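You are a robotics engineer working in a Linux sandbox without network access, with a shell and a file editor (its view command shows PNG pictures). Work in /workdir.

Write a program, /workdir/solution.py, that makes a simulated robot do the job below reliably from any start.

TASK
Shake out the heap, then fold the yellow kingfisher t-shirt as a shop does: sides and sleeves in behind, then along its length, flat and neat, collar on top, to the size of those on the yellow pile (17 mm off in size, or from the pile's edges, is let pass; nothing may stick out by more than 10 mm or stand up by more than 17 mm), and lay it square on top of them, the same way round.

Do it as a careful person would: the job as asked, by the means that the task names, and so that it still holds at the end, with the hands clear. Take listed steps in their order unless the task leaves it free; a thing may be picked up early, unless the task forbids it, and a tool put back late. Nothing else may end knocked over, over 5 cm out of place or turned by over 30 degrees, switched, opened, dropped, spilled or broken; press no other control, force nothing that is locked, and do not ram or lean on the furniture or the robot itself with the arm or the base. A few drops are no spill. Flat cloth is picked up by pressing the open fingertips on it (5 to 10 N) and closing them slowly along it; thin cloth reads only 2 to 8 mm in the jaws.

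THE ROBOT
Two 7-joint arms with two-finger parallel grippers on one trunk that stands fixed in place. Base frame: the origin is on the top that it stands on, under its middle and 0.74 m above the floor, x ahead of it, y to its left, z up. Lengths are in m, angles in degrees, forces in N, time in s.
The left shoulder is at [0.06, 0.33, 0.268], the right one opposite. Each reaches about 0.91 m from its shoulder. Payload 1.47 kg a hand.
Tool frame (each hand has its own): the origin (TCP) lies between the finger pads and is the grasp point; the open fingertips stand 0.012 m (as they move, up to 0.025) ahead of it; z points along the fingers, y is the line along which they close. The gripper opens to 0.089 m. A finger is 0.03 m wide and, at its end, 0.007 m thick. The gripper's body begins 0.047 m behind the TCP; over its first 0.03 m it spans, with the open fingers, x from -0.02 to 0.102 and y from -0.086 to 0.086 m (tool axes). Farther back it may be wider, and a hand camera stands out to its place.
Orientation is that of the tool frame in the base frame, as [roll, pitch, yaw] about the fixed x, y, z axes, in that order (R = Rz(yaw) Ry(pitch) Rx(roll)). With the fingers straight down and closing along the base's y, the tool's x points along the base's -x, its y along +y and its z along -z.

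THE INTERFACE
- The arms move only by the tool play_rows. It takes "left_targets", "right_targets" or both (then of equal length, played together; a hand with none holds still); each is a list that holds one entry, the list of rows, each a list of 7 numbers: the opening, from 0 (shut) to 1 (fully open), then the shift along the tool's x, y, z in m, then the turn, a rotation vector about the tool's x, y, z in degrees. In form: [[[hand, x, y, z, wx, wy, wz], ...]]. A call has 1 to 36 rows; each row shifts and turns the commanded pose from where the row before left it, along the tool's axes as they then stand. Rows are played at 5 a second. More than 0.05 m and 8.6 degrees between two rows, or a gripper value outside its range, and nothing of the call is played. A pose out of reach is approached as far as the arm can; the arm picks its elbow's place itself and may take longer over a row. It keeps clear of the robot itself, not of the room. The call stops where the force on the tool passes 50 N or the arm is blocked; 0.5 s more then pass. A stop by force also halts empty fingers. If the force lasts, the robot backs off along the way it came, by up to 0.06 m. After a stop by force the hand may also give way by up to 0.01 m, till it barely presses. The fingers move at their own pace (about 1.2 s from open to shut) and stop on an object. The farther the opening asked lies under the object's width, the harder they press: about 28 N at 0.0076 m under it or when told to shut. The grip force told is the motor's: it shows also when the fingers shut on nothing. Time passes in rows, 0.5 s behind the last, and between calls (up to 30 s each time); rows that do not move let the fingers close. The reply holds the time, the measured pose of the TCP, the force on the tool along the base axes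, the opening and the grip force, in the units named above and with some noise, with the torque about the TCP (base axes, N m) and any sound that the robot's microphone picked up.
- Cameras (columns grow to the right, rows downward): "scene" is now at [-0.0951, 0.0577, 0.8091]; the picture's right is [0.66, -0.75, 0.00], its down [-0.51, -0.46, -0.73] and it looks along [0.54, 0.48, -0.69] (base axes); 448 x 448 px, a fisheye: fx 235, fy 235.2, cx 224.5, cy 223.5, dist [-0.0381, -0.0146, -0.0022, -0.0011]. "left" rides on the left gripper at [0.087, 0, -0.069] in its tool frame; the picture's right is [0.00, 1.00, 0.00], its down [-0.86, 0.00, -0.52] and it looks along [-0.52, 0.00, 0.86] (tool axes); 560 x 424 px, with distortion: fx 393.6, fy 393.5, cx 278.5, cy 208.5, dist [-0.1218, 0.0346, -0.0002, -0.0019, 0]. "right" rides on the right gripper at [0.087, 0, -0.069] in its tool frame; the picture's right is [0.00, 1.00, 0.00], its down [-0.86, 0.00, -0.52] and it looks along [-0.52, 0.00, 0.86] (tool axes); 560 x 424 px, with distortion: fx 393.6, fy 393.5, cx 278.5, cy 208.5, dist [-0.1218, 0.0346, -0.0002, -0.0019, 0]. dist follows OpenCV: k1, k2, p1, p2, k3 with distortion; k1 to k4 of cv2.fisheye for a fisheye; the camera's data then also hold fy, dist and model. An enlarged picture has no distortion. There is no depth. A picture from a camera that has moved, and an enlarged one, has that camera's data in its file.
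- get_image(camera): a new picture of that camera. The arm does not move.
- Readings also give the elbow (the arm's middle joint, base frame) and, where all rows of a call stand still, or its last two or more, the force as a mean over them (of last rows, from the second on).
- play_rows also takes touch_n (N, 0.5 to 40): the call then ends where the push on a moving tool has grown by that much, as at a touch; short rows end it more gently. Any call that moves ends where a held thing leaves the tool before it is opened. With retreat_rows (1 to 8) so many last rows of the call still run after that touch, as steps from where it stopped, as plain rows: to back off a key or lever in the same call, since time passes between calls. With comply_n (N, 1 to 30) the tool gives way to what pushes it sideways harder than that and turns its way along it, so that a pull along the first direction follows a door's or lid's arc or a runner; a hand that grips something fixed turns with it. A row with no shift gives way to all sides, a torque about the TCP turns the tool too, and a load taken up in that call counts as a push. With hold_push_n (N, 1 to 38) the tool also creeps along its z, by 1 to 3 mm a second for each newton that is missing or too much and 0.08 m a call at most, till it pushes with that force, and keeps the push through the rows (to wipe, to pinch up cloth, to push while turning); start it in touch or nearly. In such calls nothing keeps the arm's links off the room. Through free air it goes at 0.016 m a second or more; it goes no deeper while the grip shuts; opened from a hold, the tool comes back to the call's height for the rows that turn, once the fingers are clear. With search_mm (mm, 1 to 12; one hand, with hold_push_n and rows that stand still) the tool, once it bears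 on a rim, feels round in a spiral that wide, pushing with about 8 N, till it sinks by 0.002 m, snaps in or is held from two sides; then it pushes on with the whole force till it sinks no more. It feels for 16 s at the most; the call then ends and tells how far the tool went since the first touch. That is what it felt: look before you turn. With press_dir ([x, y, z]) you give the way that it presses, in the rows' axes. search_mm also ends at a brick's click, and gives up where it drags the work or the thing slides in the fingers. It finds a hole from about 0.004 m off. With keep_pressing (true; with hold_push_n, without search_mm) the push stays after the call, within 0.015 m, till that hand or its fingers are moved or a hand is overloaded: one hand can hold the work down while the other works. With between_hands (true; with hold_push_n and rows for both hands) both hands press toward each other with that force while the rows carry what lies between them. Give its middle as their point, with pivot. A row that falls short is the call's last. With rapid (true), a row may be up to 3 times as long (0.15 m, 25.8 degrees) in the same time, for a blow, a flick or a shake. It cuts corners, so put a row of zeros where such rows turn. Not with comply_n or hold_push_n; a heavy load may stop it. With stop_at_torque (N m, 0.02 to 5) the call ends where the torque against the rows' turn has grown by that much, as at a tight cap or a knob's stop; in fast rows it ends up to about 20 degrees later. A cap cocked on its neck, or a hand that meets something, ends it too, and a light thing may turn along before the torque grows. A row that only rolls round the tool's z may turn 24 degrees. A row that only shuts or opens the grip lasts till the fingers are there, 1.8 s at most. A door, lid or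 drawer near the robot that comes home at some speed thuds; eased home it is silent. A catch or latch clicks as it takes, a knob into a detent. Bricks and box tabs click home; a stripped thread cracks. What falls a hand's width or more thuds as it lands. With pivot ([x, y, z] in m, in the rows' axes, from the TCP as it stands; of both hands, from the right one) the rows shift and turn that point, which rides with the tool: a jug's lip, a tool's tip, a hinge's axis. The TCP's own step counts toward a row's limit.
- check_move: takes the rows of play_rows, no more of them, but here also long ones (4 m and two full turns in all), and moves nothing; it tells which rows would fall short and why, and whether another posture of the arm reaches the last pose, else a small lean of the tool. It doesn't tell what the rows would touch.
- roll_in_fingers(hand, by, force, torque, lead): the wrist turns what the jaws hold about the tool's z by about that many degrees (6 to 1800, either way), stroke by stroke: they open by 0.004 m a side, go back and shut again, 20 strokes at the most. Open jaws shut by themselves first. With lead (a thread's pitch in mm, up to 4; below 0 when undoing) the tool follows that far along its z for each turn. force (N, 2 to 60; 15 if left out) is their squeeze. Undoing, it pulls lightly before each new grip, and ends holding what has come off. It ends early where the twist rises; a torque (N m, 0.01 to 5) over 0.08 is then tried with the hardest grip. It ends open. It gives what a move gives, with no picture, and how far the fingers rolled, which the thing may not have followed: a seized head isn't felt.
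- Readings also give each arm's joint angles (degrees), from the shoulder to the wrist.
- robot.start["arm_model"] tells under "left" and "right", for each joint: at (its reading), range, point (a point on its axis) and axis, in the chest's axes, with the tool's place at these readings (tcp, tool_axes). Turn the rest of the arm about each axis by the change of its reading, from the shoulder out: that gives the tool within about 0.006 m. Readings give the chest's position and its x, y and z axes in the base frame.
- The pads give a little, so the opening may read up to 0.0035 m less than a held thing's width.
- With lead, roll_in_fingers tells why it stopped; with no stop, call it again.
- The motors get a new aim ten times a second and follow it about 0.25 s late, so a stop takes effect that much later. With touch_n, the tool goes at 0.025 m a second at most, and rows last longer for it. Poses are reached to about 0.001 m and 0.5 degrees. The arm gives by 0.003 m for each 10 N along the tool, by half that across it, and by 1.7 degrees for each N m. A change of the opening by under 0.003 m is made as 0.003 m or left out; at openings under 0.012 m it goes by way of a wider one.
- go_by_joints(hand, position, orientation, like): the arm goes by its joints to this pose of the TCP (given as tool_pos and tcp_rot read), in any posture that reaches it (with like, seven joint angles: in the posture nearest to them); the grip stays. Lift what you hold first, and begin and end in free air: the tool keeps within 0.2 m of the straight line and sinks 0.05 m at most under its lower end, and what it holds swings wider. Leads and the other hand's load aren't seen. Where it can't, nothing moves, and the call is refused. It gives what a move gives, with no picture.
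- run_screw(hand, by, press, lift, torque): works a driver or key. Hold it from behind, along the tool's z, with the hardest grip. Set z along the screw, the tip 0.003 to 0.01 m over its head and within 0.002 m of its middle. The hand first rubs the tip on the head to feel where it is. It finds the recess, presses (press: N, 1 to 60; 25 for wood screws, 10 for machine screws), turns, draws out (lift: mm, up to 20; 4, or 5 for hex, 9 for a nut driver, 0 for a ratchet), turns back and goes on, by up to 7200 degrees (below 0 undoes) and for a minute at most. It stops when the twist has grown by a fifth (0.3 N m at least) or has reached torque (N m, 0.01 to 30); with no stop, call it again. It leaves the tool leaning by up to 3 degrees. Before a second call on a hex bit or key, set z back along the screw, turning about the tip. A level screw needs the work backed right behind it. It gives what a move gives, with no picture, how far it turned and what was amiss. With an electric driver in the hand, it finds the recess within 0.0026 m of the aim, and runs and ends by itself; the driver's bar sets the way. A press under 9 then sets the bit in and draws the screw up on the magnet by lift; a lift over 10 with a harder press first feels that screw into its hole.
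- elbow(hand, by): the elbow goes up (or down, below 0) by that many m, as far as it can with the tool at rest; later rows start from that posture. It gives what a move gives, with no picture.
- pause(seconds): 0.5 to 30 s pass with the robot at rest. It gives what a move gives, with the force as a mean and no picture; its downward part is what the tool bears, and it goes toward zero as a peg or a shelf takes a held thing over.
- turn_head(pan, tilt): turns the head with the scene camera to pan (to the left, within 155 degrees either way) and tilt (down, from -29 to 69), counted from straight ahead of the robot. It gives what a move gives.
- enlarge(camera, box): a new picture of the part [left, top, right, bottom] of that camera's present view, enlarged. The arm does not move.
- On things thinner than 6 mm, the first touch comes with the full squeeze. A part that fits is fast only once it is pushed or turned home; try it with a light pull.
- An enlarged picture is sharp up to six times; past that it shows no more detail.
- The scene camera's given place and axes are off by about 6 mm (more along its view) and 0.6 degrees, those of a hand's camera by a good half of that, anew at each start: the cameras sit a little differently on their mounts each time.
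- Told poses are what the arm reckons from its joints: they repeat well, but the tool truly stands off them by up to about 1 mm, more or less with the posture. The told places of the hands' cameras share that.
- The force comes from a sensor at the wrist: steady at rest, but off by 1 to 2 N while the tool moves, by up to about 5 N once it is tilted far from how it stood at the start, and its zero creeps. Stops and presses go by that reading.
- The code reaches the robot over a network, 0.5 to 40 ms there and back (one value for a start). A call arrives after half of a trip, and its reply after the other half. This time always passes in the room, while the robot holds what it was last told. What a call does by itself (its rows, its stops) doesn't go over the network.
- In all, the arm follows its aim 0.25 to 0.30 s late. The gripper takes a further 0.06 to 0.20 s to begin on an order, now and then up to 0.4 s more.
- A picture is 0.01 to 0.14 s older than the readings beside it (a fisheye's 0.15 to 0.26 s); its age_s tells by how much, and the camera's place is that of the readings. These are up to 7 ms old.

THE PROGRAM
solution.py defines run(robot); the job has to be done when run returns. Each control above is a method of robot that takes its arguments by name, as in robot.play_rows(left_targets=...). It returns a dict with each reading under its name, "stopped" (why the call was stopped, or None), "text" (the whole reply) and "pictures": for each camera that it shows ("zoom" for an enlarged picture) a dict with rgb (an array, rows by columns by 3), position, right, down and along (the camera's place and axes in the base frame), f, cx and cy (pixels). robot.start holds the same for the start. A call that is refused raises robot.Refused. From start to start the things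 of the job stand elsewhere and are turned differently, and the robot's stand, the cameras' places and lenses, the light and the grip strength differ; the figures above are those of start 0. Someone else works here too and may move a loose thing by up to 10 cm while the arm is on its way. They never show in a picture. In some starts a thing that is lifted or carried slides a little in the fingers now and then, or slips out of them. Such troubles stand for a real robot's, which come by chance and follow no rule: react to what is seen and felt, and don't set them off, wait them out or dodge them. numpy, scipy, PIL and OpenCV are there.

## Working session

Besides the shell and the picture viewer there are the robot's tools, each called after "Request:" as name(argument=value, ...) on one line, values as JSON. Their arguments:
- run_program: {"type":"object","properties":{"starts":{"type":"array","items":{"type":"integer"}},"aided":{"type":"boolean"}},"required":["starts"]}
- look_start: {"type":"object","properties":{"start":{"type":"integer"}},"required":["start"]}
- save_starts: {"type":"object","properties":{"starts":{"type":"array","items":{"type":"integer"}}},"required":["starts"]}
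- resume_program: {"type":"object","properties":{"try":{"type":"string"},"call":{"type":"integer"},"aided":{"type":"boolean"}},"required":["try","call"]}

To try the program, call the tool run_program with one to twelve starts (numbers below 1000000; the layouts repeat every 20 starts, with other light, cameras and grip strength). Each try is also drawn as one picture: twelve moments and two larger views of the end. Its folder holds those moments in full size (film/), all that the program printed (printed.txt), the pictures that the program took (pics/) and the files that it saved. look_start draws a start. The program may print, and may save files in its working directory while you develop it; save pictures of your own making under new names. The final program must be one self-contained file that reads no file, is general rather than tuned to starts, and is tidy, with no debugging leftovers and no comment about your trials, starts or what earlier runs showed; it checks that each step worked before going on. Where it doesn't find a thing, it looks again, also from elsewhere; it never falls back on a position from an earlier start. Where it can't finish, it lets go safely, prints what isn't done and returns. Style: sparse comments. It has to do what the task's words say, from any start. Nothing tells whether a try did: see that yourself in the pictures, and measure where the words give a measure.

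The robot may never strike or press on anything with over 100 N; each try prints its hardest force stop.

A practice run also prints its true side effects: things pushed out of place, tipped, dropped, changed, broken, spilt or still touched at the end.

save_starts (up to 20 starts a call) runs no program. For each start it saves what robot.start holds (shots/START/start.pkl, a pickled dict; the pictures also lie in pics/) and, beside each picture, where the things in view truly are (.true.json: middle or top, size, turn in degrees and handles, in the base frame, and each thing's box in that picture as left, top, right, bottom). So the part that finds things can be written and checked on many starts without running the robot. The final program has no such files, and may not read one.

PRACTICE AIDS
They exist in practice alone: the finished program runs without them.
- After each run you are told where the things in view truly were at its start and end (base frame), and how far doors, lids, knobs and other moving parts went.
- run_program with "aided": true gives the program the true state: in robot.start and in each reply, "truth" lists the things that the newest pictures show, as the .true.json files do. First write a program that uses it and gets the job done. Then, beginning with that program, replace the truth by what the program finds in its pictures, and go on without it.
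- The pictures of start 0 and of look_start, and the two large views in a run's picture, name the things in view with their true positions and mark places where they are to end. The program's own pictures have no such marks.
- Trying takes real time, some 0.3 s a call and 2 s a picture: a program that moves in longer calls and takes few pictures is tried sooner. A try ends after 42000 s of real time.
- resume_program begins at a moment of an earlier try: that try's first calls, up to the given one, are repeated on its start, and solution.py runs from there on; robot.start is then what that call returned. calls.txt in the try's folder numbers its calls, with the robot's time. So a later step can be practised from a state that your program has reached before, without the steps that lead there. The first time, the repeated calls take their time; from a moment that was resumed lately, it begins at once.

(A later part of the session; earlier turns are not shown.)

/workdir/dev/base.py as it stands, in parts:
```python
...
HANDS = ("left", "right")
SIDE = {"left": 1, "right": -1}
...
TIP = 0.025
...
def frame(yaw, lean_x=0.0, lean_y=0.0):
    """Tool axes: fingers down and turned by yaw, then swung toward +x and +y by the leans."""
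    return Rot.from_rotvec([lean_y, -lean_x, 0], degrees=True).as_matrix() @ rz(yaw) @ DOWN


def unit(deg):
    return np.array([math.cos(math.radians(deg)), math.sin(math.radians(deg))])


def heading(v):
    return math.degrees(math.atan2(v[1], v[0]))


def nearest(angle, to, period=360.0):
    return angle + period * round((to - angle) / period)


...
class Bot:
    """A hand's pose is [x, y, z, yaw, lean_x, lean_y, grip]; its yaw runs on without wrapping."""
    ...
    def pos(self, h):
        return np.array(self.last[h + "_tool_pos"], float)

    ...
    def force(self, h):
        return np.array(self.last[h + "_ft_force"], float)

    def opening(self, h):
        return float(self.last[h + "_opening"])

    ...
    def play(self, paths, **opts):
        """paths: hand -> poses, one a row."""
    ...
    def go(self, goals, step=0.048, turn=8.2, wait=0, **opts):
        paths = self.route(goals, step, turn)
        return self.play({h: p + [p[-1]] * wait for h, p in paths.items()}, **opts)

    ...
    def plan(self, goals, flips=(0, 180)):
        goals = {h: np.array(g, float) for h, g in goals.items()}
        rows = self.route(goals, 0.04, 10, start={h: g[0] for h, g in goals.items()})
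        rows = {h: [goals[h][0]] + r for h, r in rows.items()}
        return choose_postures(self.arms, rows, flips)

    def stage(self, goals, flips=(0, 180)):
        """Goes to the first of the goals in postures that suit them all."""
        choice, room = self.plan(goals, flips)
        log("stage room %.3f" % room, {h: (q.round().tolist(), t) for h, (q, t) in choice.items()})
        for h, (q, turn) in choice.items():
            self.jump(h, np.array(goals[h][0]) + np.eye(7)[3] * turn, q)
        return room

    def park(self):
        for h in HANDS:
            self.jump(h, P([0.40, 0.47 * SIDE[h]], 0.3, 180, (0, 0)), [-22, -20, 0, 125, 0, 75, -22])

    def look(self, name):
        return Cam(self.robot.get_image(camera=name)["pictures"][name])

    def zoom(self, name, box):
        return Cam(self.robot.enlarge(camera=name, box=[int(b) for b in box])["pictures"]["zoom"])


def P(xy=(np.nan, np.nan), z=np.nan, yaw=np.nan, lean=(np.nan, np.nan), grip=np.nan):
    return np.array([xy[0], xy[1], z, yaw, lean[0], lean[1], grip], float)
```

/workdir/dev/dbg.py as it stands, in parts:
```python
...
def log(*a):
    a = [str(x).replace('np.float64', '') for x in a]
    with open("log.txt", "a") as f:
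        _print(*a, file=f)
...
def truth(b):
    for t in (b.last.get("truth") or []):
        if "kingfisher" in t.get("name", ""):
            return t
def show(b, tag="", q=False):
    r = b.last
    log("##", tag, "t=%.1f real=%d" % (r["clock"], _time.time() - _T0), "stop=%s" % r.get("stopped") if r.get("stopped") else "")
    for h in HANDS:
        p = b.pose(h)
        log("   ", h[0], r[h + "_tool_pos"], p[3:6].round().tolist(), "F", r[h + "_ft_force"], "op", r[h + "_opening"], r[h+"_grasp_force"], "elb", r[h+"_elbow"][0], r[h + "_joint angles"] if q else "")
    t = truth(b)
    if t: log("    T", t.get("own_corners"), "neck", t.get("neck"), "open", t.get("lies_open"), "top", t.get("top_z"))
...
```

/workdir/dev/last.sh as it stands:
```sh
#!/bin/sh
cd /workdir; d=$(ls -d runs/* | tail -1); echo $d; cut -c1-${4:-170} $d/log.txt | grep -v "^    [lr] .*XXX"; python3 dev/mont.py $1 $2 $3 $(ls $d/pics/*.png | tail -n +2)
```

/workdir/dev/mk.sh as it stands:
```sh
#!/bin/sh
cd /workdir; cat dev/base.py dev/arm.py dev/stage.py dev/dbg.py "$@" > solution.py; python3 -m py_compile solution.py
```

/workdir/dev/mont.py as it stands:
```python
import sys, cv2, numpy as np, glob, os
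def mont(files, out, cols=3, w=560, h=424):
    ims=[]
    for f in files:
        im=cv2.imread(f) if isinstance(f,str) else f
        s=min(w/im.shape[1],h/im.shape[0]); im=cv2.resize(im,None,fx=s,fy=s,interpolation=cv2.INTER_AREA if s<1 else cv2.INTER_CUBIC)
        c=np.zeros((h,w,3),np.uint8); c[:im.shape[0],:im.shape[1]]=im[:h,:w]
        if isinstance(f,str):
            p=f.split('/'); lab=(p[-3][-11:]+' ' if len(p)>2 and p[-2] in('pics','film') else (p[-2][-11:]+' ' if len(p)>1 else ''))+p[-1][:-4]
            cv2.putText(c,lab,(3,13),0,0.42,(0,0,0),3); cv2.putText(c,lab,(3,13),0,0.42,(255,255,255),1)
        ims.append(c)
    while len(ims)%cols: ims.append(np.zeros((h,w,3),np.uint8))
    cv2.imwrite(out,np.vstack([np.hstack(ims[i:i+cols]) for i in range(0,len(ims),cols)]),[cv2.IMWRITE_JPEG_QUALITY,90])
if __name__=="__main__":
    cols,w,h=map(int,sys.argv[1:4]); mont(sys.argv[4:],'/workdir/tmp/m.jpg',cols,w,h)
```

View /workdir/tmp/m.jpg

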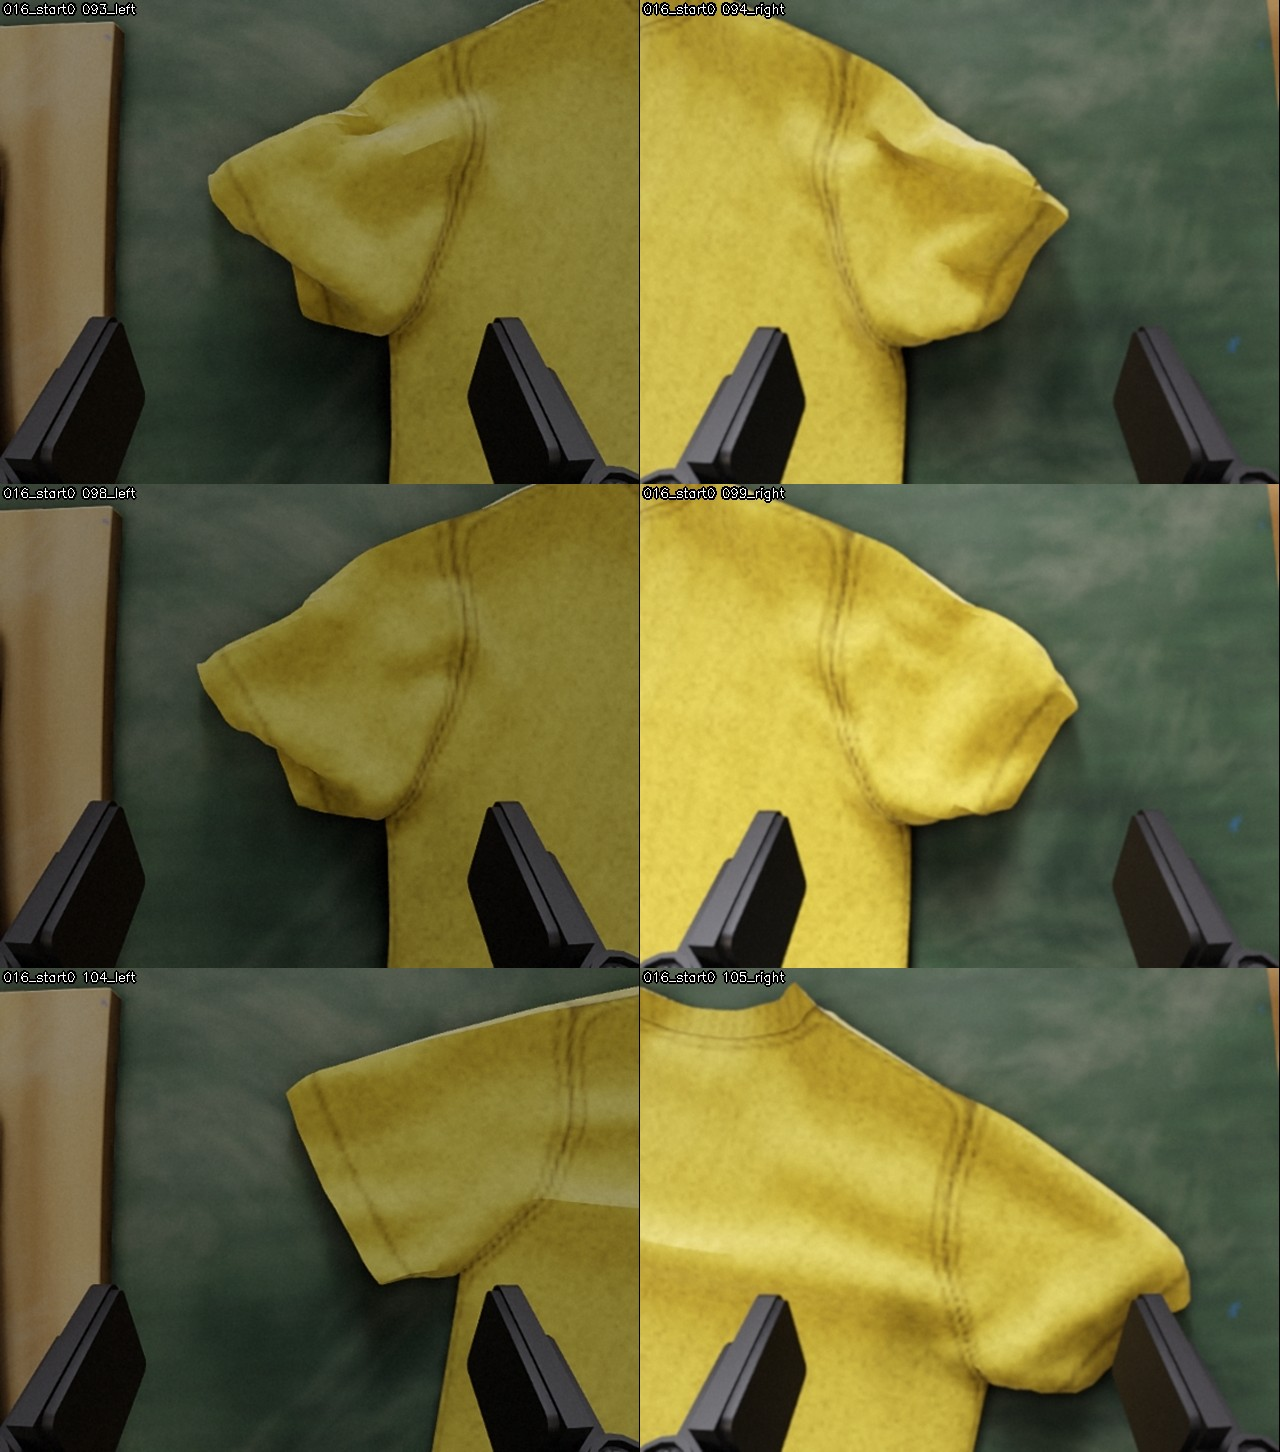

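```bash
cd /workdir
cat > dev/cloth.py <<'EOF'

FULL = 0.0887
JAW = 0.03
OTHER = {"left": "right", "right": "left"}
UP, YAW, GRIP = np.eye(7)[2], np.eye(7)[3], np.eye(7)[6]

def tip_pose(xy, z, yaw, lean=(0, 0), w=0.0):
    p = np.r_[xy, z] - TIP * frame(yaw, *lean)[:, 2]
    return np.r_[p, yaw, lean, w / FULL]

def approach(pose):
    far = P([max(pose[0], 0.22), pose[1] * (0.6 if pose[0] < 0.2 else 1)], max(0.15, pose[2] + 0.08), pose[3], (0, 0), JAW / FULL)
    return [far, np.r_[pose[:2], pose[2] + 0.05, pose[3:6], JAW / FULL]]

def edge_pinch(b, spots, z=0.0, w=JAW, pics=False, tilt=3.0):
    """spots: hand -> (place of the inner finger's face, inward direction); the hands stand above them."""
    yaws = {h: nearest(heading(spots[h][1]) + 90, b.pose(h)[3], 180) for h in spots}
    todo = list(spots)
    for deeper in (0, 0.005, 0.011):
        def pose(h, t, up=0.0):
            at, n = spots[h]
            gap = (w + deeper) * (1 - t)
            return tip_pose(at + n * (deeper - gap / 2), z - 0.001 - extra[h] + up + gap * 0.5 * math.radians(tilt), yaws[h], n * tilt, gap)
        extra = dict.fromkeys(todo, 0.0)
        b.go({h: [pose(h, 0, 0.03), pose(h, 0, 0.016)] for h in todo})
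        b.go({h: pose(h, 0) for h in todo}, step=0.008); show(b, "pressed")
        if pics:
            for h in todo: b.look(h)
        extra = {h: np.clip((7 - b.force(h)[2]) / 2500, -0.012, 0.004) for h in todo}
        b.play({h: [pose(h, t) for t in np.r_[np.arange(0, 9) / 8, 1]] for h in todo}); show(b, "shut")
        todo = [h for h in todo if b.opening(h) < 0.001]
        if not todo:
            return True
        log("MISS", todo)
        b.go({h: b.pose(h) + 0.025 * UP for h in todo})
    return False

def keys(b):
    t = truth(b); c = np.array(t["own_corners"])[:, :2]; N = np.array(t["neck"])[:2]
    O = c[:2].mean(0); U = (N - O) / np.linalg.norm(N - O); V = np.array([-U[1], U[0]])
    hem = sorted(c[:2], key=lambda p: -p @ V); cuff = sorted(c[2:], key=lambda p: -p @ V)
    log("keys", O.round(3), round(heading(U), 1), "len %.3f" % np.linalg.norm(N - O), [(round((p - O) @ U, 3), round((p - O) @ V, 3)) for p in hem + cuff])
    return O, U, V, dict(zip((1, -1), hem)), dict(zip((1, -1), cuff)), N

def survey(b):
    b.park(); b.zoom("scene", [154, 154, 314, 314]); show(b, "survey")

def hem_lay(b):
    t = truth(b); c = np.array(t["own_corners"])[:2, :2]; c = c[np.argsort(-c[:, 1])]
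    V = (c[0] - c[1]) / np.linalg.norm(c[0] - c[1]); U = np.array([V[1], -V[0]])
    spots = {h: (c[i] + 0.013 * U - SIDE[h] * 0.017 * V, U) for i, h in enumerate(HANDS)}
    w = np.linalg.norm(c[0] - c[1]) / 2 - 0.017; yc = -0.02
    def path(h):
        y = yc + w * SIDE[h]
        return [P(spots[h][0], 0.1, 180 + 90 * SIDE[h], (0, 0), 0.34), P(z=0.025), P(z=0.08), P([0.45, y], 0.5, lean=(10, 0)), P([0.56, y], 0.45, lean=(20, 0)), P([0.35, y], 0.24, lean=(0, 0)), P([0.135, y], 0.03, lean=(-35, 0))]
    b.stage({h: path(h) for h in HANDS}, (0,))
    assert edge_pinch(b, spots)
    b.go({h: path(h)[2:] for h in HANDS}, step=0.04); show(b, "hem laid")
    b.go({h: P(grip=0.34) for h in HANDS}, wait=1)
    b.go({h: [P(z=0.12), P([0.3, 0.2 * SIDE[h]], 0.2, lean=(0, 0))] for h in HANDS})

def splay(b):
    O, U, V, hem, cuff, N = keys(b)
    S = lambda u, v: N + u * U + v * V
    spots = {h: (S(-0.052, 0.148 * SIDE[h]), -unit(heading(U) + 28 * SIDE[h])) for h in HANDS}
    def path(h):
        s = SIDE[h]
        return [P(spots[h][0], 0.1, 180 + heading(U) + 118 * s, (0, 0), 0.34), P(z=0.025), P(S(-0.094, 0.15 * s), 0.16), P(S(-0.084, 0.155 * s), 0.12), P(S(-0.059, 0.09 * s), 0.04), P(S(-0.049, 0.152 * s), 0.035)]
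    b.stage({h: path(h) for h in HANDS}, (0,))
    assert edge_pinch(b, spots)
    b.go({h: path(h)[2:] for h in HANDS}, step=0.03); show(b, "splayed")
    b.go({h: P(grip=0.34) for h in HANDS}, wait=1)
    b.go({h: P(b.pos(h)[:2] + 0.02 * U, 0.1) for h in HANDS})

def smooth(b, z=0.005):
    O, U, V, hem, cuff, N = keys(b)
    def T(h, u, v, z): return tip_pose(N + u * U + v * SIDE[h] * V, z, 180 + heading(U) + 15 * SIDE[h])
    b.stage({h: [T(h, -0.08, 0.13, 0.1), T(h, -0.08, 0.11, 0), T(h, -0.12, 0.25, 0)] for h in HANDS}, (0,))
    for h in HANDS:
        o = OTHER[h]
        b.go({o: [T(o, -0.06, 0.10, 0.03), T(o, -0.06, 0.10, 0.01), T(o, -0.06, 0.10, -0.001)], h: T(h, -0.05, 0.1, 0.035)}, step=0.025); show(b, "hold")
        for (u0, v0), (u1, v1) in (((-0.035, 0.11), (-0.095, 0.26)), ((-0.07, 0.11), (-0.12, 0.25)), ((-0.105, 0.12), (-0.15, 0.235))):
            b.go({h: [T(h, u0, v0, 0.035), T(h, u0, v0, z), T(h, (u0 + u1) / 2, (v0 + v1) / 2, z)]}, step=0.025); log("stroke F", b.force(h), b.pos(h))
            b.go({h: [T(h, u1, v1, z), T(h, u1, v1, 0.035)]}, step=0.025)
        b.go({o: T(o, -0.06, 0.10, 0.035)})
    b.go({h: P(z=0.12) for h in HANDS}); show(b, "smoothed")

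def side_fold(b, s, O, U, V, hem, cuff, half=0.0945, top=0.014):
    """hem, cuff: (place, inward direction) of the two pinches."""
    near = "left" if s > 0 else "right"
    spots = {OTHER[near]: hem, near: cuff}
    def paths(lean, ts):
        out = {}
        for h, (at, n) in spots.items():
            u, v0 = (at - O) @ U, s * (at - O) @ V
            r = v0 - half - (0.008 if h == near else 0.002)
            yaw = nearest(heading(n) + 90, 180, 180)
            skew = nearest(heading(n) - heading(-s * V), 0)
            rows = []
            for t in ts:
                v = v0 - r * (1 - math.cos(math.pi * t))
                z = 0.72 * r * math.sin(math.pi * t) + (top if h == near else 0.010) * min(1, 2 * t) + 0.002
                rows.append(tip_pose(O + u * U + s * v * V, z, yaw - 2 * skew * t, s * V * lean[h] * t))
            out[h] = rows
        return out
    for ln in ((25, 12), (25, 0), (12, 0), (0, 0)):
        lean = {near: ln[0], OTHER[near]: ln[1]}
        goals = {h: approach(p[0]) + p for h, p in paths(lean, (0, .25, .5, .75, 1)).items()}
        room = b.plan(goals)[1]; log("lean", ln, room)
        if room > 0.015: break
    b.stage(goals)
    assert edge_pinch(b, spots, pics=True)
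    rows = paths(lean, np.arange(1, 13) / 12)
    flip = {h: YAW * 180 * round((b.pose(h)[3] - rows[h][0][3]) / 180) for h in HANDS}
    b.play({h: [p + flip[h] for p in rows[h]] for h in HANDS}); show(b, "folded")
    b.look(near)
    inw = {h: np.r_[spots[h][1] - 2 * (spots[h][1] @ U) * U, 0, 0, 0, 0, 0] for h in HANDS}
    b.play({h: [rows[h][-1] + flip[h] + inw[h] * d + UP * z + GRIP * g for d, z, g in ((0.005, 0.001, 0.12), (0.01, 0.001, 0.24), (0.015, 0.002, 0.34), (0.02, 0.002, 0.34), (0.03, 0.002, 0.34), (0.04, 0.002, 0.34), (0.05, 0.004, 0.34), (0.055, 0.04, 0.34), (0.055, 0.08, 0.34))] for h in HANDS}); show(b, "released")
    b.look(near)
EOF
cat > dev/e12.py <<'EOF'

def run(robot):
    b = Bot(robot); show(b, "start", True)
    hem_lay(b); survey(b)
    splay(b); smooth(b); survey(b)
    O, U, V, hem, cuff, N = keys(b)
    for s in (-1, 1):
        O_, U_, V_, hem, cuff, N = keys(b)
        n = -unit(heading(U) + s * 120); e = np.array([-n[1], n[0]]); e = -e if e @ U > 0 else e
        side_fold(b, s, O, U, V, (hem[s] + 0.018 * U - 0.014 * s * V, -s * V), (cuff[s] + 0.014 * n + 0.03 * e, n), top=0.010 if s < 0 else 0.016)
        survey(b)
EOF
dev/mk.sh dev/cloth.py dev/e12.py
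```

```text
(no output)
```

Request:
resume_program(try="runs/004_start0", call=27, aided=true)

```text
start 0: the program ran to its end; ended at 180 s after 73 calls; force stops 0; side effects: none; picture: runs/017_start0/film.png
truly, at the start (base frame, m): yellow kingfisher t-shirt middle [0.281, 0.093, 0.032], its own corners (two of the hem, then the upper outer ends) [[0.285, 0.014, 0.001], [0.276, 0.086, 0.001], [0.379, 0.142, 0.001], [0.204, 0.038, 0.001]], the middle of its top edge [0.303, 0.177, 0.005], 21% lying open; folded yellow t-shirt middle [0.368, 0.393, 0.043], turned 86.0 degrees; folded yellow t-shirt middle [0.358, 0.394, 0.022], turned 84.0 degrees; shirt ware board middle [0.363, 0.389, 0.006], turned 85.0 degrees
truly, at the end (base frame, m): yellow kingfisher t-shirt middle [0.324, -0.044, 0.012], its own corners (two of the hem, then the upper outer ends) [[0.121, -0.096, 0.013], [0.15, -0.016, 0.016], [0.431, -0.083, 0.017], [0.366, -0.028, 0.023]], the middle of its top edge [0.465, -0.087, 0.002], 45% lying open; folded yellow t-shirt middle [0.368, 0.393, 0.043], turned 86.0 degrees; folded yellow t-shirt middle [0.358, 0.394, 0.022], turned 84.0 degrees; shirt ware board middle [0.363, 0.389, 0.006], turned 85.0 degrees
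```

```bash
cd /workdir && dev/last.sh 4 480 420 130
```

```text
runs/017_start0
## start t=41.7 real=0 
    l [0.4215, 0.4497, 0.3001] [270.0, -0.0, 0.0] F [-0.1, -0.2, 0.2] op 0.0357 0.1 elb 0.0409 [-55.3, -22.8, 31.0, 124.0, 11.8, 7
    r [0.4204, -0.4499, 0.2993] [90.0, 0.0, 0.0] F [-0.2, 0.0, 0.0] op 0.0354 0.1 elb 0.0368 [-51.8, -22.3, 28.0, 124.4, 10.7, 75.
    T [[0.292, -0.175, 0.002], [0.297, 0.13, 0.002], [0.523, 0.194, 0.009], [0.511, -0.258, 0.006]] neck [0.421, -0.031, 0.006] op
stage room 0.025 {'left': ([41.0, -14.0, 0.0, 155.0, 0.0, 39.0, 131.0], (0.0)), 'right': ([12.0, -23.0, 25.0, 161.0, 14.0, 41.0, 1
## pressed t=48.6 real=10 
    l [0.2938, 0.1124, 0.0261] [269.0, 3.0, -0.0] F [-0.3, 0.6, 5.0] op 0.0303 0.3 elb 0.089 
    r [0.2895, -0.1575, 0.0261] [89.0, 3.0, -0.0] F [-0.1, -1.5, 5.7] op 0.0303 0.8 elb 0.0519 
    T [[0.288, -0.173, 0.002], [0.298, 0.132, 0.003], [0.523, 0.194, 0.009], [0.511, -0.258, 0.006]] neck [0.421, -0.031, 0.006] o
## shut t=51.1 real=30 
    l [0.3091, 0.1112, 0.0267] [269.0, 3.0, -0.0] F [-2.6, -0.5, 9.8] op 0.0027 6.3 elb 0.097 
    r [0.3057, -0.1564, 0.0266] [89.0, 3.0, -0.0] F [-3.3, -0.4, 13.0] op 0.0031 5.0 elb 0.0669 
    T [[0.306, -0.169, 0.001], [0.311, 0.129, 0.006], [0.523, 0.194, 0.009], [0.511, -0.258, 0.006]] neck [0.421, -0.031, 0.006] o
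## hem laid t=58.5 real=80 
    l [0.1347, 0.1156, 0.0297] [269.0, -35.0, 0.0] F [-0.5, -0.2, 0.6] op 0.0024 5.9 elb 0.0899 
    r [0.1355, -0.1547, 0.0292] [89.0, -35.0, 0.0] F [1.5, 1.3, 1.5] op 0.0031 4.0 elb 0.0681 
    T [[0.12, -0.168, 0.009], [0.124, 0.133, 0.014], [0.415, 0.155, 0.007], [0.4, -0.198, 0.006]] neck [0.531, -0.031, 0.002] open
## survey t=68.9 real=97 
    l [0.4004, 0.4703, 0.2999] [180.0, -0.0, -0.0] F [0.0, -0.2, 0.4] op 0.0303 0.0 elb 0.005 
    r [0.4007, -0.4703, 0.2998] [180.0, 0.0, 0.0] F [0.3, 0.1, 0.7] op 0.0299 0.0 elb 0.0049 
    T [[0.112, -0.181, 0.009], [0.113, 0.135, 0.008], [0.415, 0.155, 0.007], [0.4, -0.198, 0.006]] neck [0.531, -0.031, 0.002] ope
keys [ 0.112 -0.023] -1.1 len 0.419 [((-0.003), (0.158)), ((0.003), (-0.158)), ((0.299), (0.184)), ((0.291), (-0.169))]
stage room 0.040 {'left': ([27.0, 11.0, 0.0, 126.0, 0.0, 43.0, 144.0], (0.0)), 'right': ([20.0, 6.0, 0.0, 133.0, -0.0, 41.0, 139.0
## pressed t=79.5 real=109 
    l [0.4963, 0.1255, 0.0263] [297.0, -3.0, -1.0] F [-0.6, -0.1, 2.7] op 0.0303 0.2 elb 0.2079 
    r [0.4906, -0.1854, 0.0263] [61.0, -3.0, 1.0] F [-1.1, -0.2, 4.1] op 0.0303 0.9 elb 0.197 
    T [[0.112, -0.181, 0.009], [0.113, 0.135, 0.008], [0.415, 0.155, 0.007], [0.4, -0.198, 0.006]] neck [0.531, -0.031, 0.002] ope
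## shut t=82.1 real=128 
    l [0.4856, 0.1182, 0.0266] [297.0, -3.0, -1.0] F [1.0, 1.3, 6.9] op 0.0027 9.6 elb 0.202 
    r [0.4807, -0.1777, 0.0269] [61.0, -3.0, 1.0] F [1.6, -1.0, 7.0] op 0.0007 1.6 elb 0.1909 
    T [[0.112, -0.18, 0.01], [0.113, 0.135, 0.008], [0.416, 0.155, 0.007], [0.401, -0.198, 0.006]] neck [0.532, -0.03, 0.002] open
MISS ['right']
## pressed t=84.8 real=151 
    l [0.4856, 0.1182, 0.0266] [297.0, -3.0, -1.0] F [0.9, 1.3, 7.0] op 0.0027 9.7 elb 0.202 
    r [0.4885, -0.1844, 0.0259] [61.0, -3.0, 1.0] F [0.3, -0.3, 3.0] op 0.0354 0.1 elb 0.1959 
    T [[0.112, -0.18, 0.01], [0.113, 0.135, 0.008], [0.416, 0.155, 0.007], [0.401, -0.199, 0.006]] neck [0.532, -0.03, 0.002] open
## shut t=87.3 real=173 
    l [0.4856, 0.1182, 0.0266] [297.0, -3.0, -1.0] F [0.9, 1.3, 6.9] op 0.0027 9.9 elb 0.202 
    r [0.4761, -0.176, 0.0267] [61.0, -3.0, 1.0] F [1.8, -0.8, 6.1] op 0.0031 4.7 elb 0.1881 
    T [[0.111, -0.181, 0.01], [0.113, 0.135, 0.008], [0.416, 0.155, 0.007], [0.401, -0.199, 0.006]] neck [0.533, -0.029, 0.002] op
## splayed t=90.7 real=198 
    l [0.484, 0.1219, 0.035] [297.0, -3.0, -2.0] F [-0.3, 0.1, 0.0] op 0.0027 9.1 elb 0.197 
    r [0.4787, -0.1819, 0.0341] [61.0, -3.0, 1.0] F [-0.1, 0.2, 0.2] op 0.0027 4.7 elb 0.1861 
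    T [[0.118, -0.183, 0.011], [0.117, 0.135, 0.009], [0.437, 0.197, 0.007], [0.42, -0.233, 0.007]] neck [0.533, -0.03, 0.01] open
keys [ 0.118 -0.024] -0.7 len 0.419 [((-0.002), (0.159)), ((0.002), (-0.159)), ((0.317), (0.226)), ((0.304), (-0.206))]
stage room 0.049 {'left': ([30.0, 6.0, 0.0, 128.0, 0.0, 46.0, 44.0], (0.0)), 'right': ([24.0, 1.0, 0.0, 134.0, -0.0, 45.0, 39.0], 
## hold t=100.6 real=218 
    l [0.487, 0.0718, 0.0599] [194.0, -0.0, 0.0] F [-0.3, -0.1, 0.3] op 0.0 20.8 elb 0.194 
    r [0.4749, -0.1279, 0.0266] [164.0, 0.0, 0.0] F [-1.3, -0.8, 8.6] op 0.0 22.6 elb 0.1962 
    T [[0.118, -0.183, 0.011], [0.117, 0.135, 0.009], [0.437, 0.198, 0.008], [0.419, -0.234, 0.007]] neck [0.536, -0.028, 0.002] o
stroke F [-0.4 -0.3  0.4] [0.4729 0.1572 0.0297]
stroke F [-0.3  0.1  0.5] [0.443  0.1517 0.0299]
stroke F [-0.3 -0.4  0.4] [0.41   0.1504 0.0294]
## hold t=116.1 real=327 
    l [0.4784, 0.0705, 0.0266] [194.0, 0.0, 0.0] F [-0.5, -0.3, 6.5] op 0.0 20.8 elb 0.2101 
    r [0.485, -0.1284, 0.0602] [164.0, -0.0, -0.0] F [0.3, -0.3, 0.1] op 0.0 22.1 elb 0.1809 
    T [[0.124, -0.171, 0.013], [0.118, 0.14, 0.008], [0.443, 0.223, 0.009], [0.419, -0.233, 0.005]] neck [0.533, -0.019, 0.002] op
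stroke F [ 0.   0.  -0.4] [ 0.4686 -0.2141  0.0297]
stroke F [ 0.1 -0.1  0.4] [ 0.4384 -0.2079  0.03  ]
stroke F [ 0.4 -0.2  0.1] [ 0.4059 -0.2043  0.0295]
## smoothed t=130.5 real=429 
    l [0.4776, 0.0714, 0.1208] [194.0, 0.0, 0.0] F [-0.3, -0.1, 0.2] op 0.0 20.3 elb 0.1611 
    r [0.3842, -0.262, 0.1199] [164.0, -0.0, -0.0] F [0.3, -0.2, 0.4] op 0.0 22.2 elb 0.0231 
    T [[0.126, -0.209, 0.009], [0.142, 0.105, 0.013], [0.441, 0.172, 0.012], [0.385, -0.258, 0.003]] neck [0.494, -0.039, 0.002] o
## survey t=134.6 real=434 
    l [0.4, 0.4702, 0.3001] [180.0, -0.0, 0.0] F [-0.1, -0.1, 0.5] op 0.0 19.9 elb 0.0051 
    r [0.4003, -0.4699, 0.2994] [180.0, -0.0, -0.0] F [-0.1, -0.3, 0.2] op 0.0 21.8 elb 0.005 
    T [[0.126, -0.209, 0.009], [0.142, 0.105, 0.013], [0.441, 0.172, 0.012], [0.385, -0.258, 0.003]] neck [0.494, -0.039, 0.002] o
keys [ 0.134 -0.052] 2.1 len 0.360 [((0.014), (0.157)), ((-0.014), (-0.157)), ((0.315), (0.213)), ((0.243), (-0.215))]
keys [ 0.134 -0.052] 2.1 len 0.360 [((0.014), (0.157)), ((-0.014), (-0.157)), ((0.315), (0.213)), ((0.243), (-0.215))]
lean (25, 12) 0.03475476217967127
stage room 0.035 {'left': ([-0.0, 22.0, 75.0, 122.0, -26.0, 55.0, 91.0], (0.0)), 'right': ([43.0, -26.0, -25.0, 153.0, -14.0, 51.0
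## pressed t=142.8 real=453 
    l [0.1442, -0.2117, 0.0264] [182.0, -0.0, 3.0] F [0.3, 0.8, 4.0] op 0.0309 1.0 elb 0.2151 
    r [0.3585, -0.2449, 0.0272] [152.0, 1.0, 3.0] F [-1.5, 0.8, 6.4] op 0.0299 1.4 elb 0.095 
    T [[0.124, -0.212, 0.002], [0.142, 0.105, 0.013], [0.441, 0.172, 0.012], [0.386, -0.258, 0.004]] neck [0.494, -0.039, 0.002] o
## shut t=145.3 real=481 
    l [0.1434, -0.1989, 0.0266] [182.0, -0.0, 3.0] F [0.0, -1.7, 6.9] op 0.0027 9.6 elb 0.2149 
    r [0.3668, -0.2321, 0.0277] [152.0, 1.0, 3.0] F [-1.6, -3.0, 11.3] op 0.0041 28.3 elb 0.1009 
    T [[0.125, -0.199, 0.001], [0.141, 0.104, 0.012], [0.441, 0.172, 0.012], [0.387, -0.252, 0.005]] neck [0.494, -0.039, 0.002] o
## folded t=149.0 real=517 
    l [0.1402, -0.097, 0.036] [182.0, 0.0, -12.0] F [0.0, -0.3, 0.9] op 0.0027 9.4 elb 0.1761 
    r [0.3587, -0.0503, 0.0371] [212.0, 1.0, -24.0] F [0.2, -1.0, 0.8] op 0.0041 27.7 elb 0.1338 
    T [[0.122, -0.103, 0.01], [0.141, 0.104, 0.013], [0.441, 0.172, 0.012], [0.386, -0.052, 0.019]] neck [0.497, -0.039, 0.002] op
## released t=151.5 real=535 
    l [0.1382, -0.0408, 0.1153] [182.0, 0.0, -12.0] F [-0.1, -0.4, 0.4] op 0.0303 0.0 elb 0.1521 
    r [0.3289, -0.0042, 0.1142] [212.0, 1.0, -25.0] F [0.2, -0.6, -0.2] op 0.0299 0.1 elb 0.1162 
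    T [[0.123, -0.099, 0.013], [0.141, 0.105, 0.012], [0.442, 0.173, 0.012], [0.367, -0.013, 0.023]] neck [0.491, -0.035, 0.002] o
## survey t=159.2 real=541 
    l [0.4, 0.4701, 0.3001] [180.0, 0.0, -0.0] F [-0.1, -0.4, 0.3] op 0.0303 0.0 elb 0.0049 
    r [0.4, -0.4704, 0.3005] [180.0, 0.0, 0.0] F [0.2, -0.2, 0.3] op 0.0299 0.1 elb 0.005 
    T [[0.123, -0.099, 0.013], [0.141, 0.105, 0.012], [0.442, 0.173, 0.012], [0.367, -0.013, 0.023]] neck [0.491, -0.035, 0.002] o
keys [0.132 0.003] -6.0 len 0.361 [((-0.002), (0.102)), ((0.002), (-0.102)), ((0.29), (0.202)), ((0.235), (0.009))]
lean (25, 12) 0.014441424478583296
lean (25, 0) 0.044617259311436216
stage room 0.045 {'left': ([27.0, -6.0, 0.0, 137.0, 0.0, 49.0, 59.0], (0.0)), 'right': ([67.0, -4.0, 0.0, 135.0, -0.0, 49.0, 65.0]
## pressed t=166.8 real=552 
    l [0.4162, 0.1588, 0.0262] [212.0, 2.0, -3.0] F [-0.8, 0.0, 3.6] op 0.0303 0.7 elb 0.147 
    r [0.1588, 0.109, 0.0266] [182.0, 0.0, -3.0] F [-0.2, -0.9, 1.8] op 0.0299 1.0 elb 0.103 
    T [[0.123, -0.099, 0.013], [0.143, 0.104, 0.012], [0.444, 0.174, 0.01], [0.367, -0.013, 0.023]] neck [0.491, -0.035, 0.002] op
## shut t=169.3 real=572 
    l [0.4253, 0.1458, 0.0266] [212.0, 2.0, -3.0] F [-1.4, 0.6, 7.0] op 0.0031 27.6 elb 0.1549 
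    r [0.1603, 0.0957, 0.0268] [182.0, 0.0, -3.0] F [-0.4, 1.8, 7.2] op 0.0027 10.5 elb 0.101 
    T [[0.122, -0.095, 0.013], [0.146, 0.095, 0.015], [0.448, 0.167, 0.015], [0.367, -0.013, 0.023]] neck [0.491, -0.035, 0.002] o
## folded t=172.2 real=596 
    l [0.4317, -0.0344, 0.0413] [152.0, -0.0, 25.0] F [-0.3, -0.2, 0.2] op 0.0031 27.6 elb 0.217 
    r [0.1633, -0.0004, 0.0379] [182.0, 0.0, -0.0] F [0.3, -0.3, 0.4] op 0.0024 10.0 elb 0.0759 
    T [[0.122, -0.096, 0.013], [0.149, -0.001, 0.026], [0.459, -0.039, 0.028], [0.368, -0.013, 0.023]] neck [0.491, -0.034, 0.002]
## released t=175.3 real=612 
    l [0.4051, -0.0822, 0.1201] [152.0, -1.0, 25.0] F [0.1, -0.2, -0.2] op 0.0299 0.0 elb 0.1999 
    r [0.1654, -0.0547, 0.1167] [182.0, 0.0, 0.0] F [0.3, -0.2, 0.2] op 0.0303 0.1 elb 0.0257 
    T [[0.121, -0.096, 0.013], [0.15, -0.016, 0.016], [0.431, -0.083, 0.017], [0.366, -0.028, 0.023]] neck [0.465, -0.087, 0.002] 
## survey t=179.8 real=616 
    l [0.3998, 0.4701, 0.2998] [180.0, 0.0, -0.0] F [0.0, -0.3, 0.3] op 0.0299 0.1 elb 0.005 
    r [0.4, -0.4702, 0.3001] [180.0, 0.0, -0.0] F [-0.3, -0.4, -0.4] op 0.0303 0.1 elb 0.0049 
    T [[0.121, -0.096, 0.013], [0.15, -0.016, 0.016], [0.431, -0.083, 0.017], [0.366, -0.028, 0.023]] neck [0.465, -0.087, 0.002] 
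```

View /workdir/tmp/m.jpg

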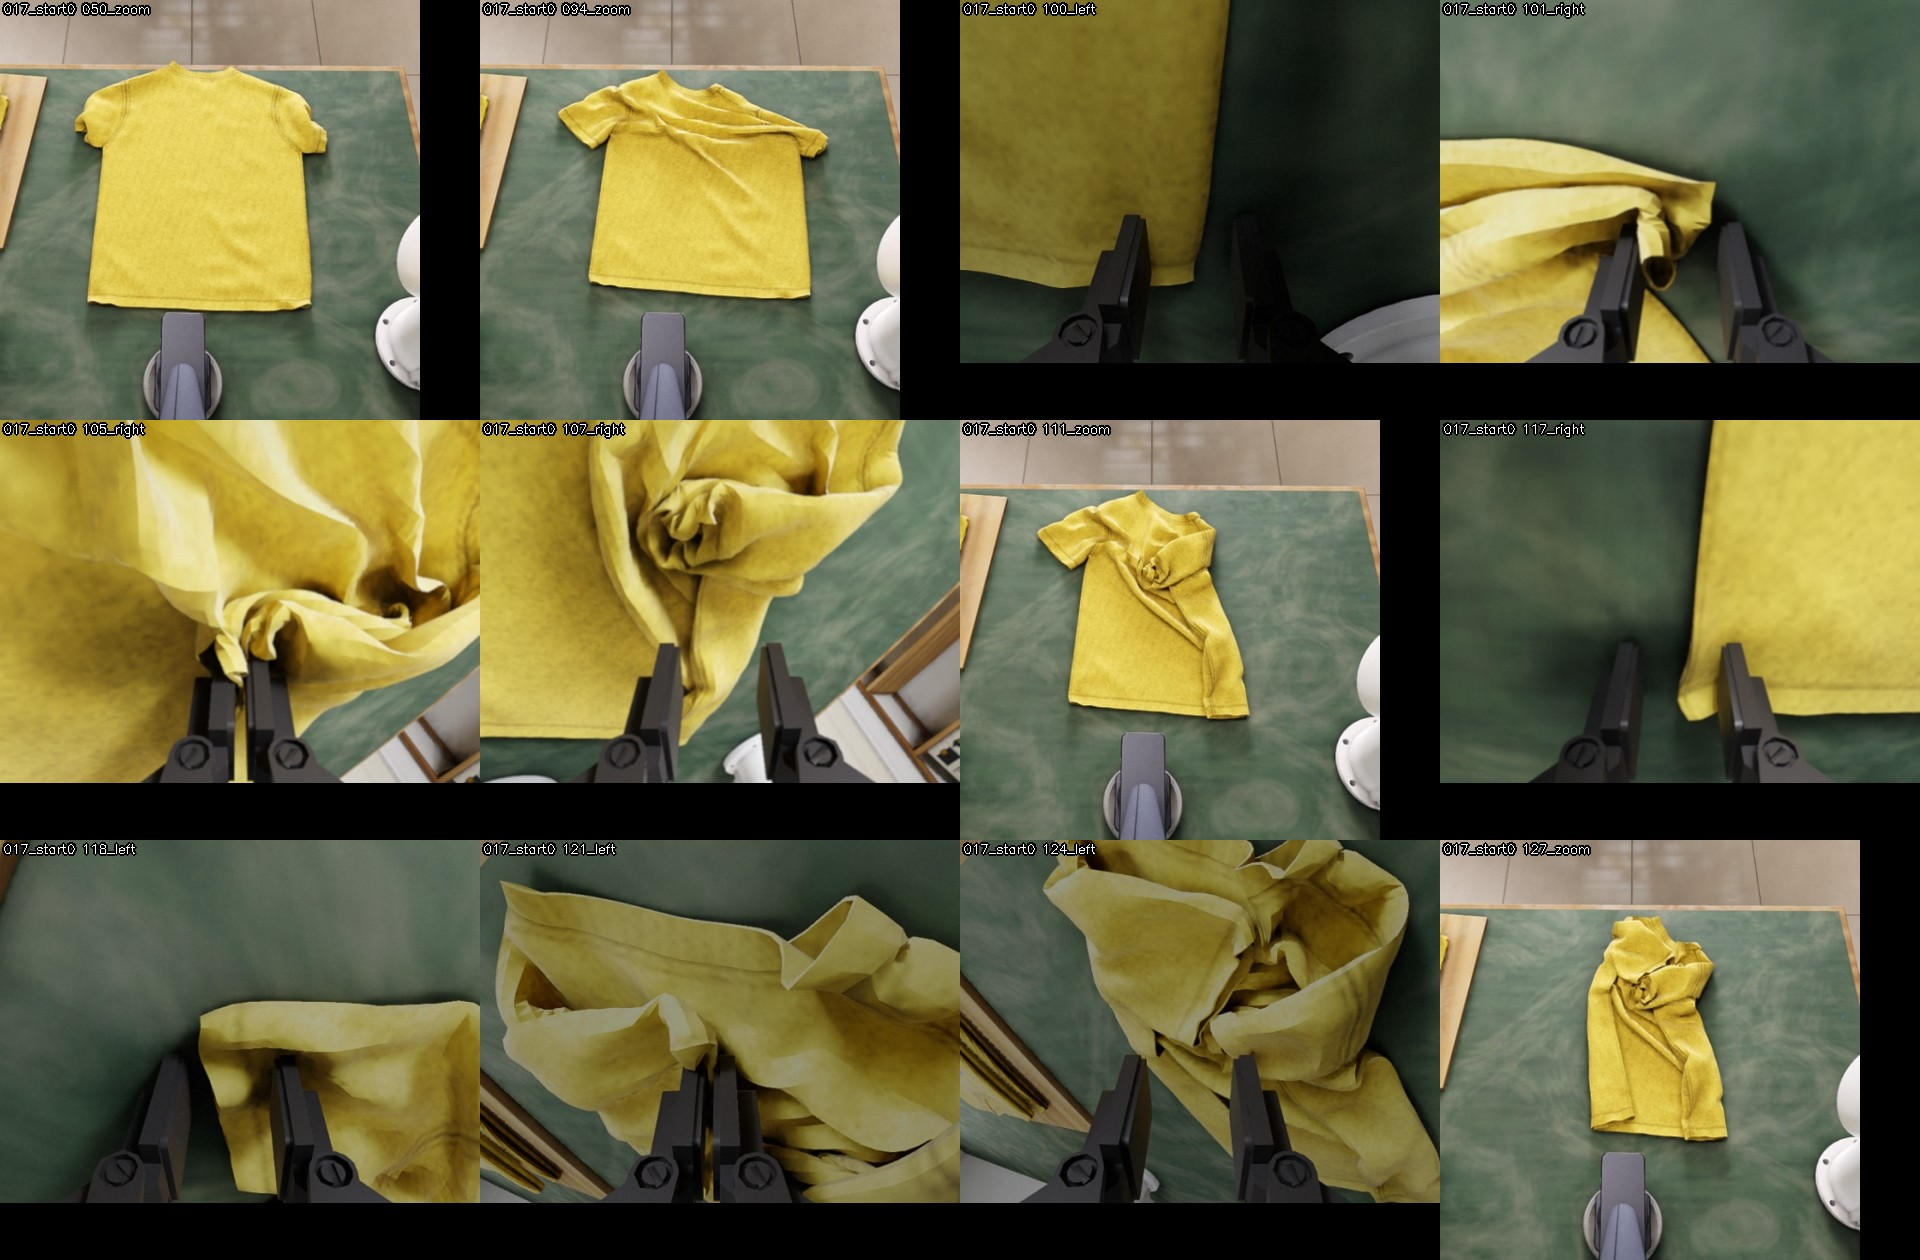

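```bash
cd /workdir
ls runs/003_start1/pics/*.png; grep -n "" runs/017_start0/calls.txt | sed -n '28,56p' | tr '\n' ';'; python3 dev/mont.py 4 480 380 runs/004_start0/pics/005_zoom.png runs/004_start0/pics/009_left.png runs/004_start0/pics/010_right.png runs/004_start0/pics/017_left.png runs/004_start1/pics/005_zoom.png runs/004_start1/pics/008_left.png runs/004_start1/pics/009_right.png runs/004_start1/pics/017_right.png $(ls runs/003_start1/pics/*.png | tail -n 4)
```

```text
runs/003_start1/pics/000_left.png
runs/003_start1/pics/000_right.png
runs/003_start1/pics/000_scene.png
runs/003_start1/pics/003_left.png
runs/003_start1/pics/004_right.png
runs/003_start1/pics/005_scene.png
runs/003_start1/pics/012_scene.png
runs/003_start1/pics/013_zoom.png
28:28 44.4 s go_by_joints;29:29 46.4 s go_by_joints;30:30 47.5 s play_rows;31:31 48.6 s play_rows;32:32 51.1 s play_rows;33:33 58.5 s play_rows;34:34 60.0 s play_rows;35:35 62.1 s play_rows;36:36 65.6 s go_by_joints;37:37 68.9 s go_by_joints;38:38 68.9 s enlarge;39:39 72.9 s go_by_joints;40:40 77.5 s go_by_joints;41:41 78.6 s play_rows;42:42 79.5 s play_rows;43:43 82.1 s play_rows;44:44 82.8 s play_rows;45:45 83.7 s play_rows;46:46 84.8 s play_rows;47:47 87.3 s play_rows;48:48 90.7 s play_rows;49:49 92.0 s play_rows;50:50 93.7 s play_rows;51:51 96.3 s go_by_joints;52:52 98.9 s go_by_joints;53:53 100.6 s play_rows;54:54 102.5 s play_rows;55:55 104.2 s play_rows;56:56 107.2 s play_rows;
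```

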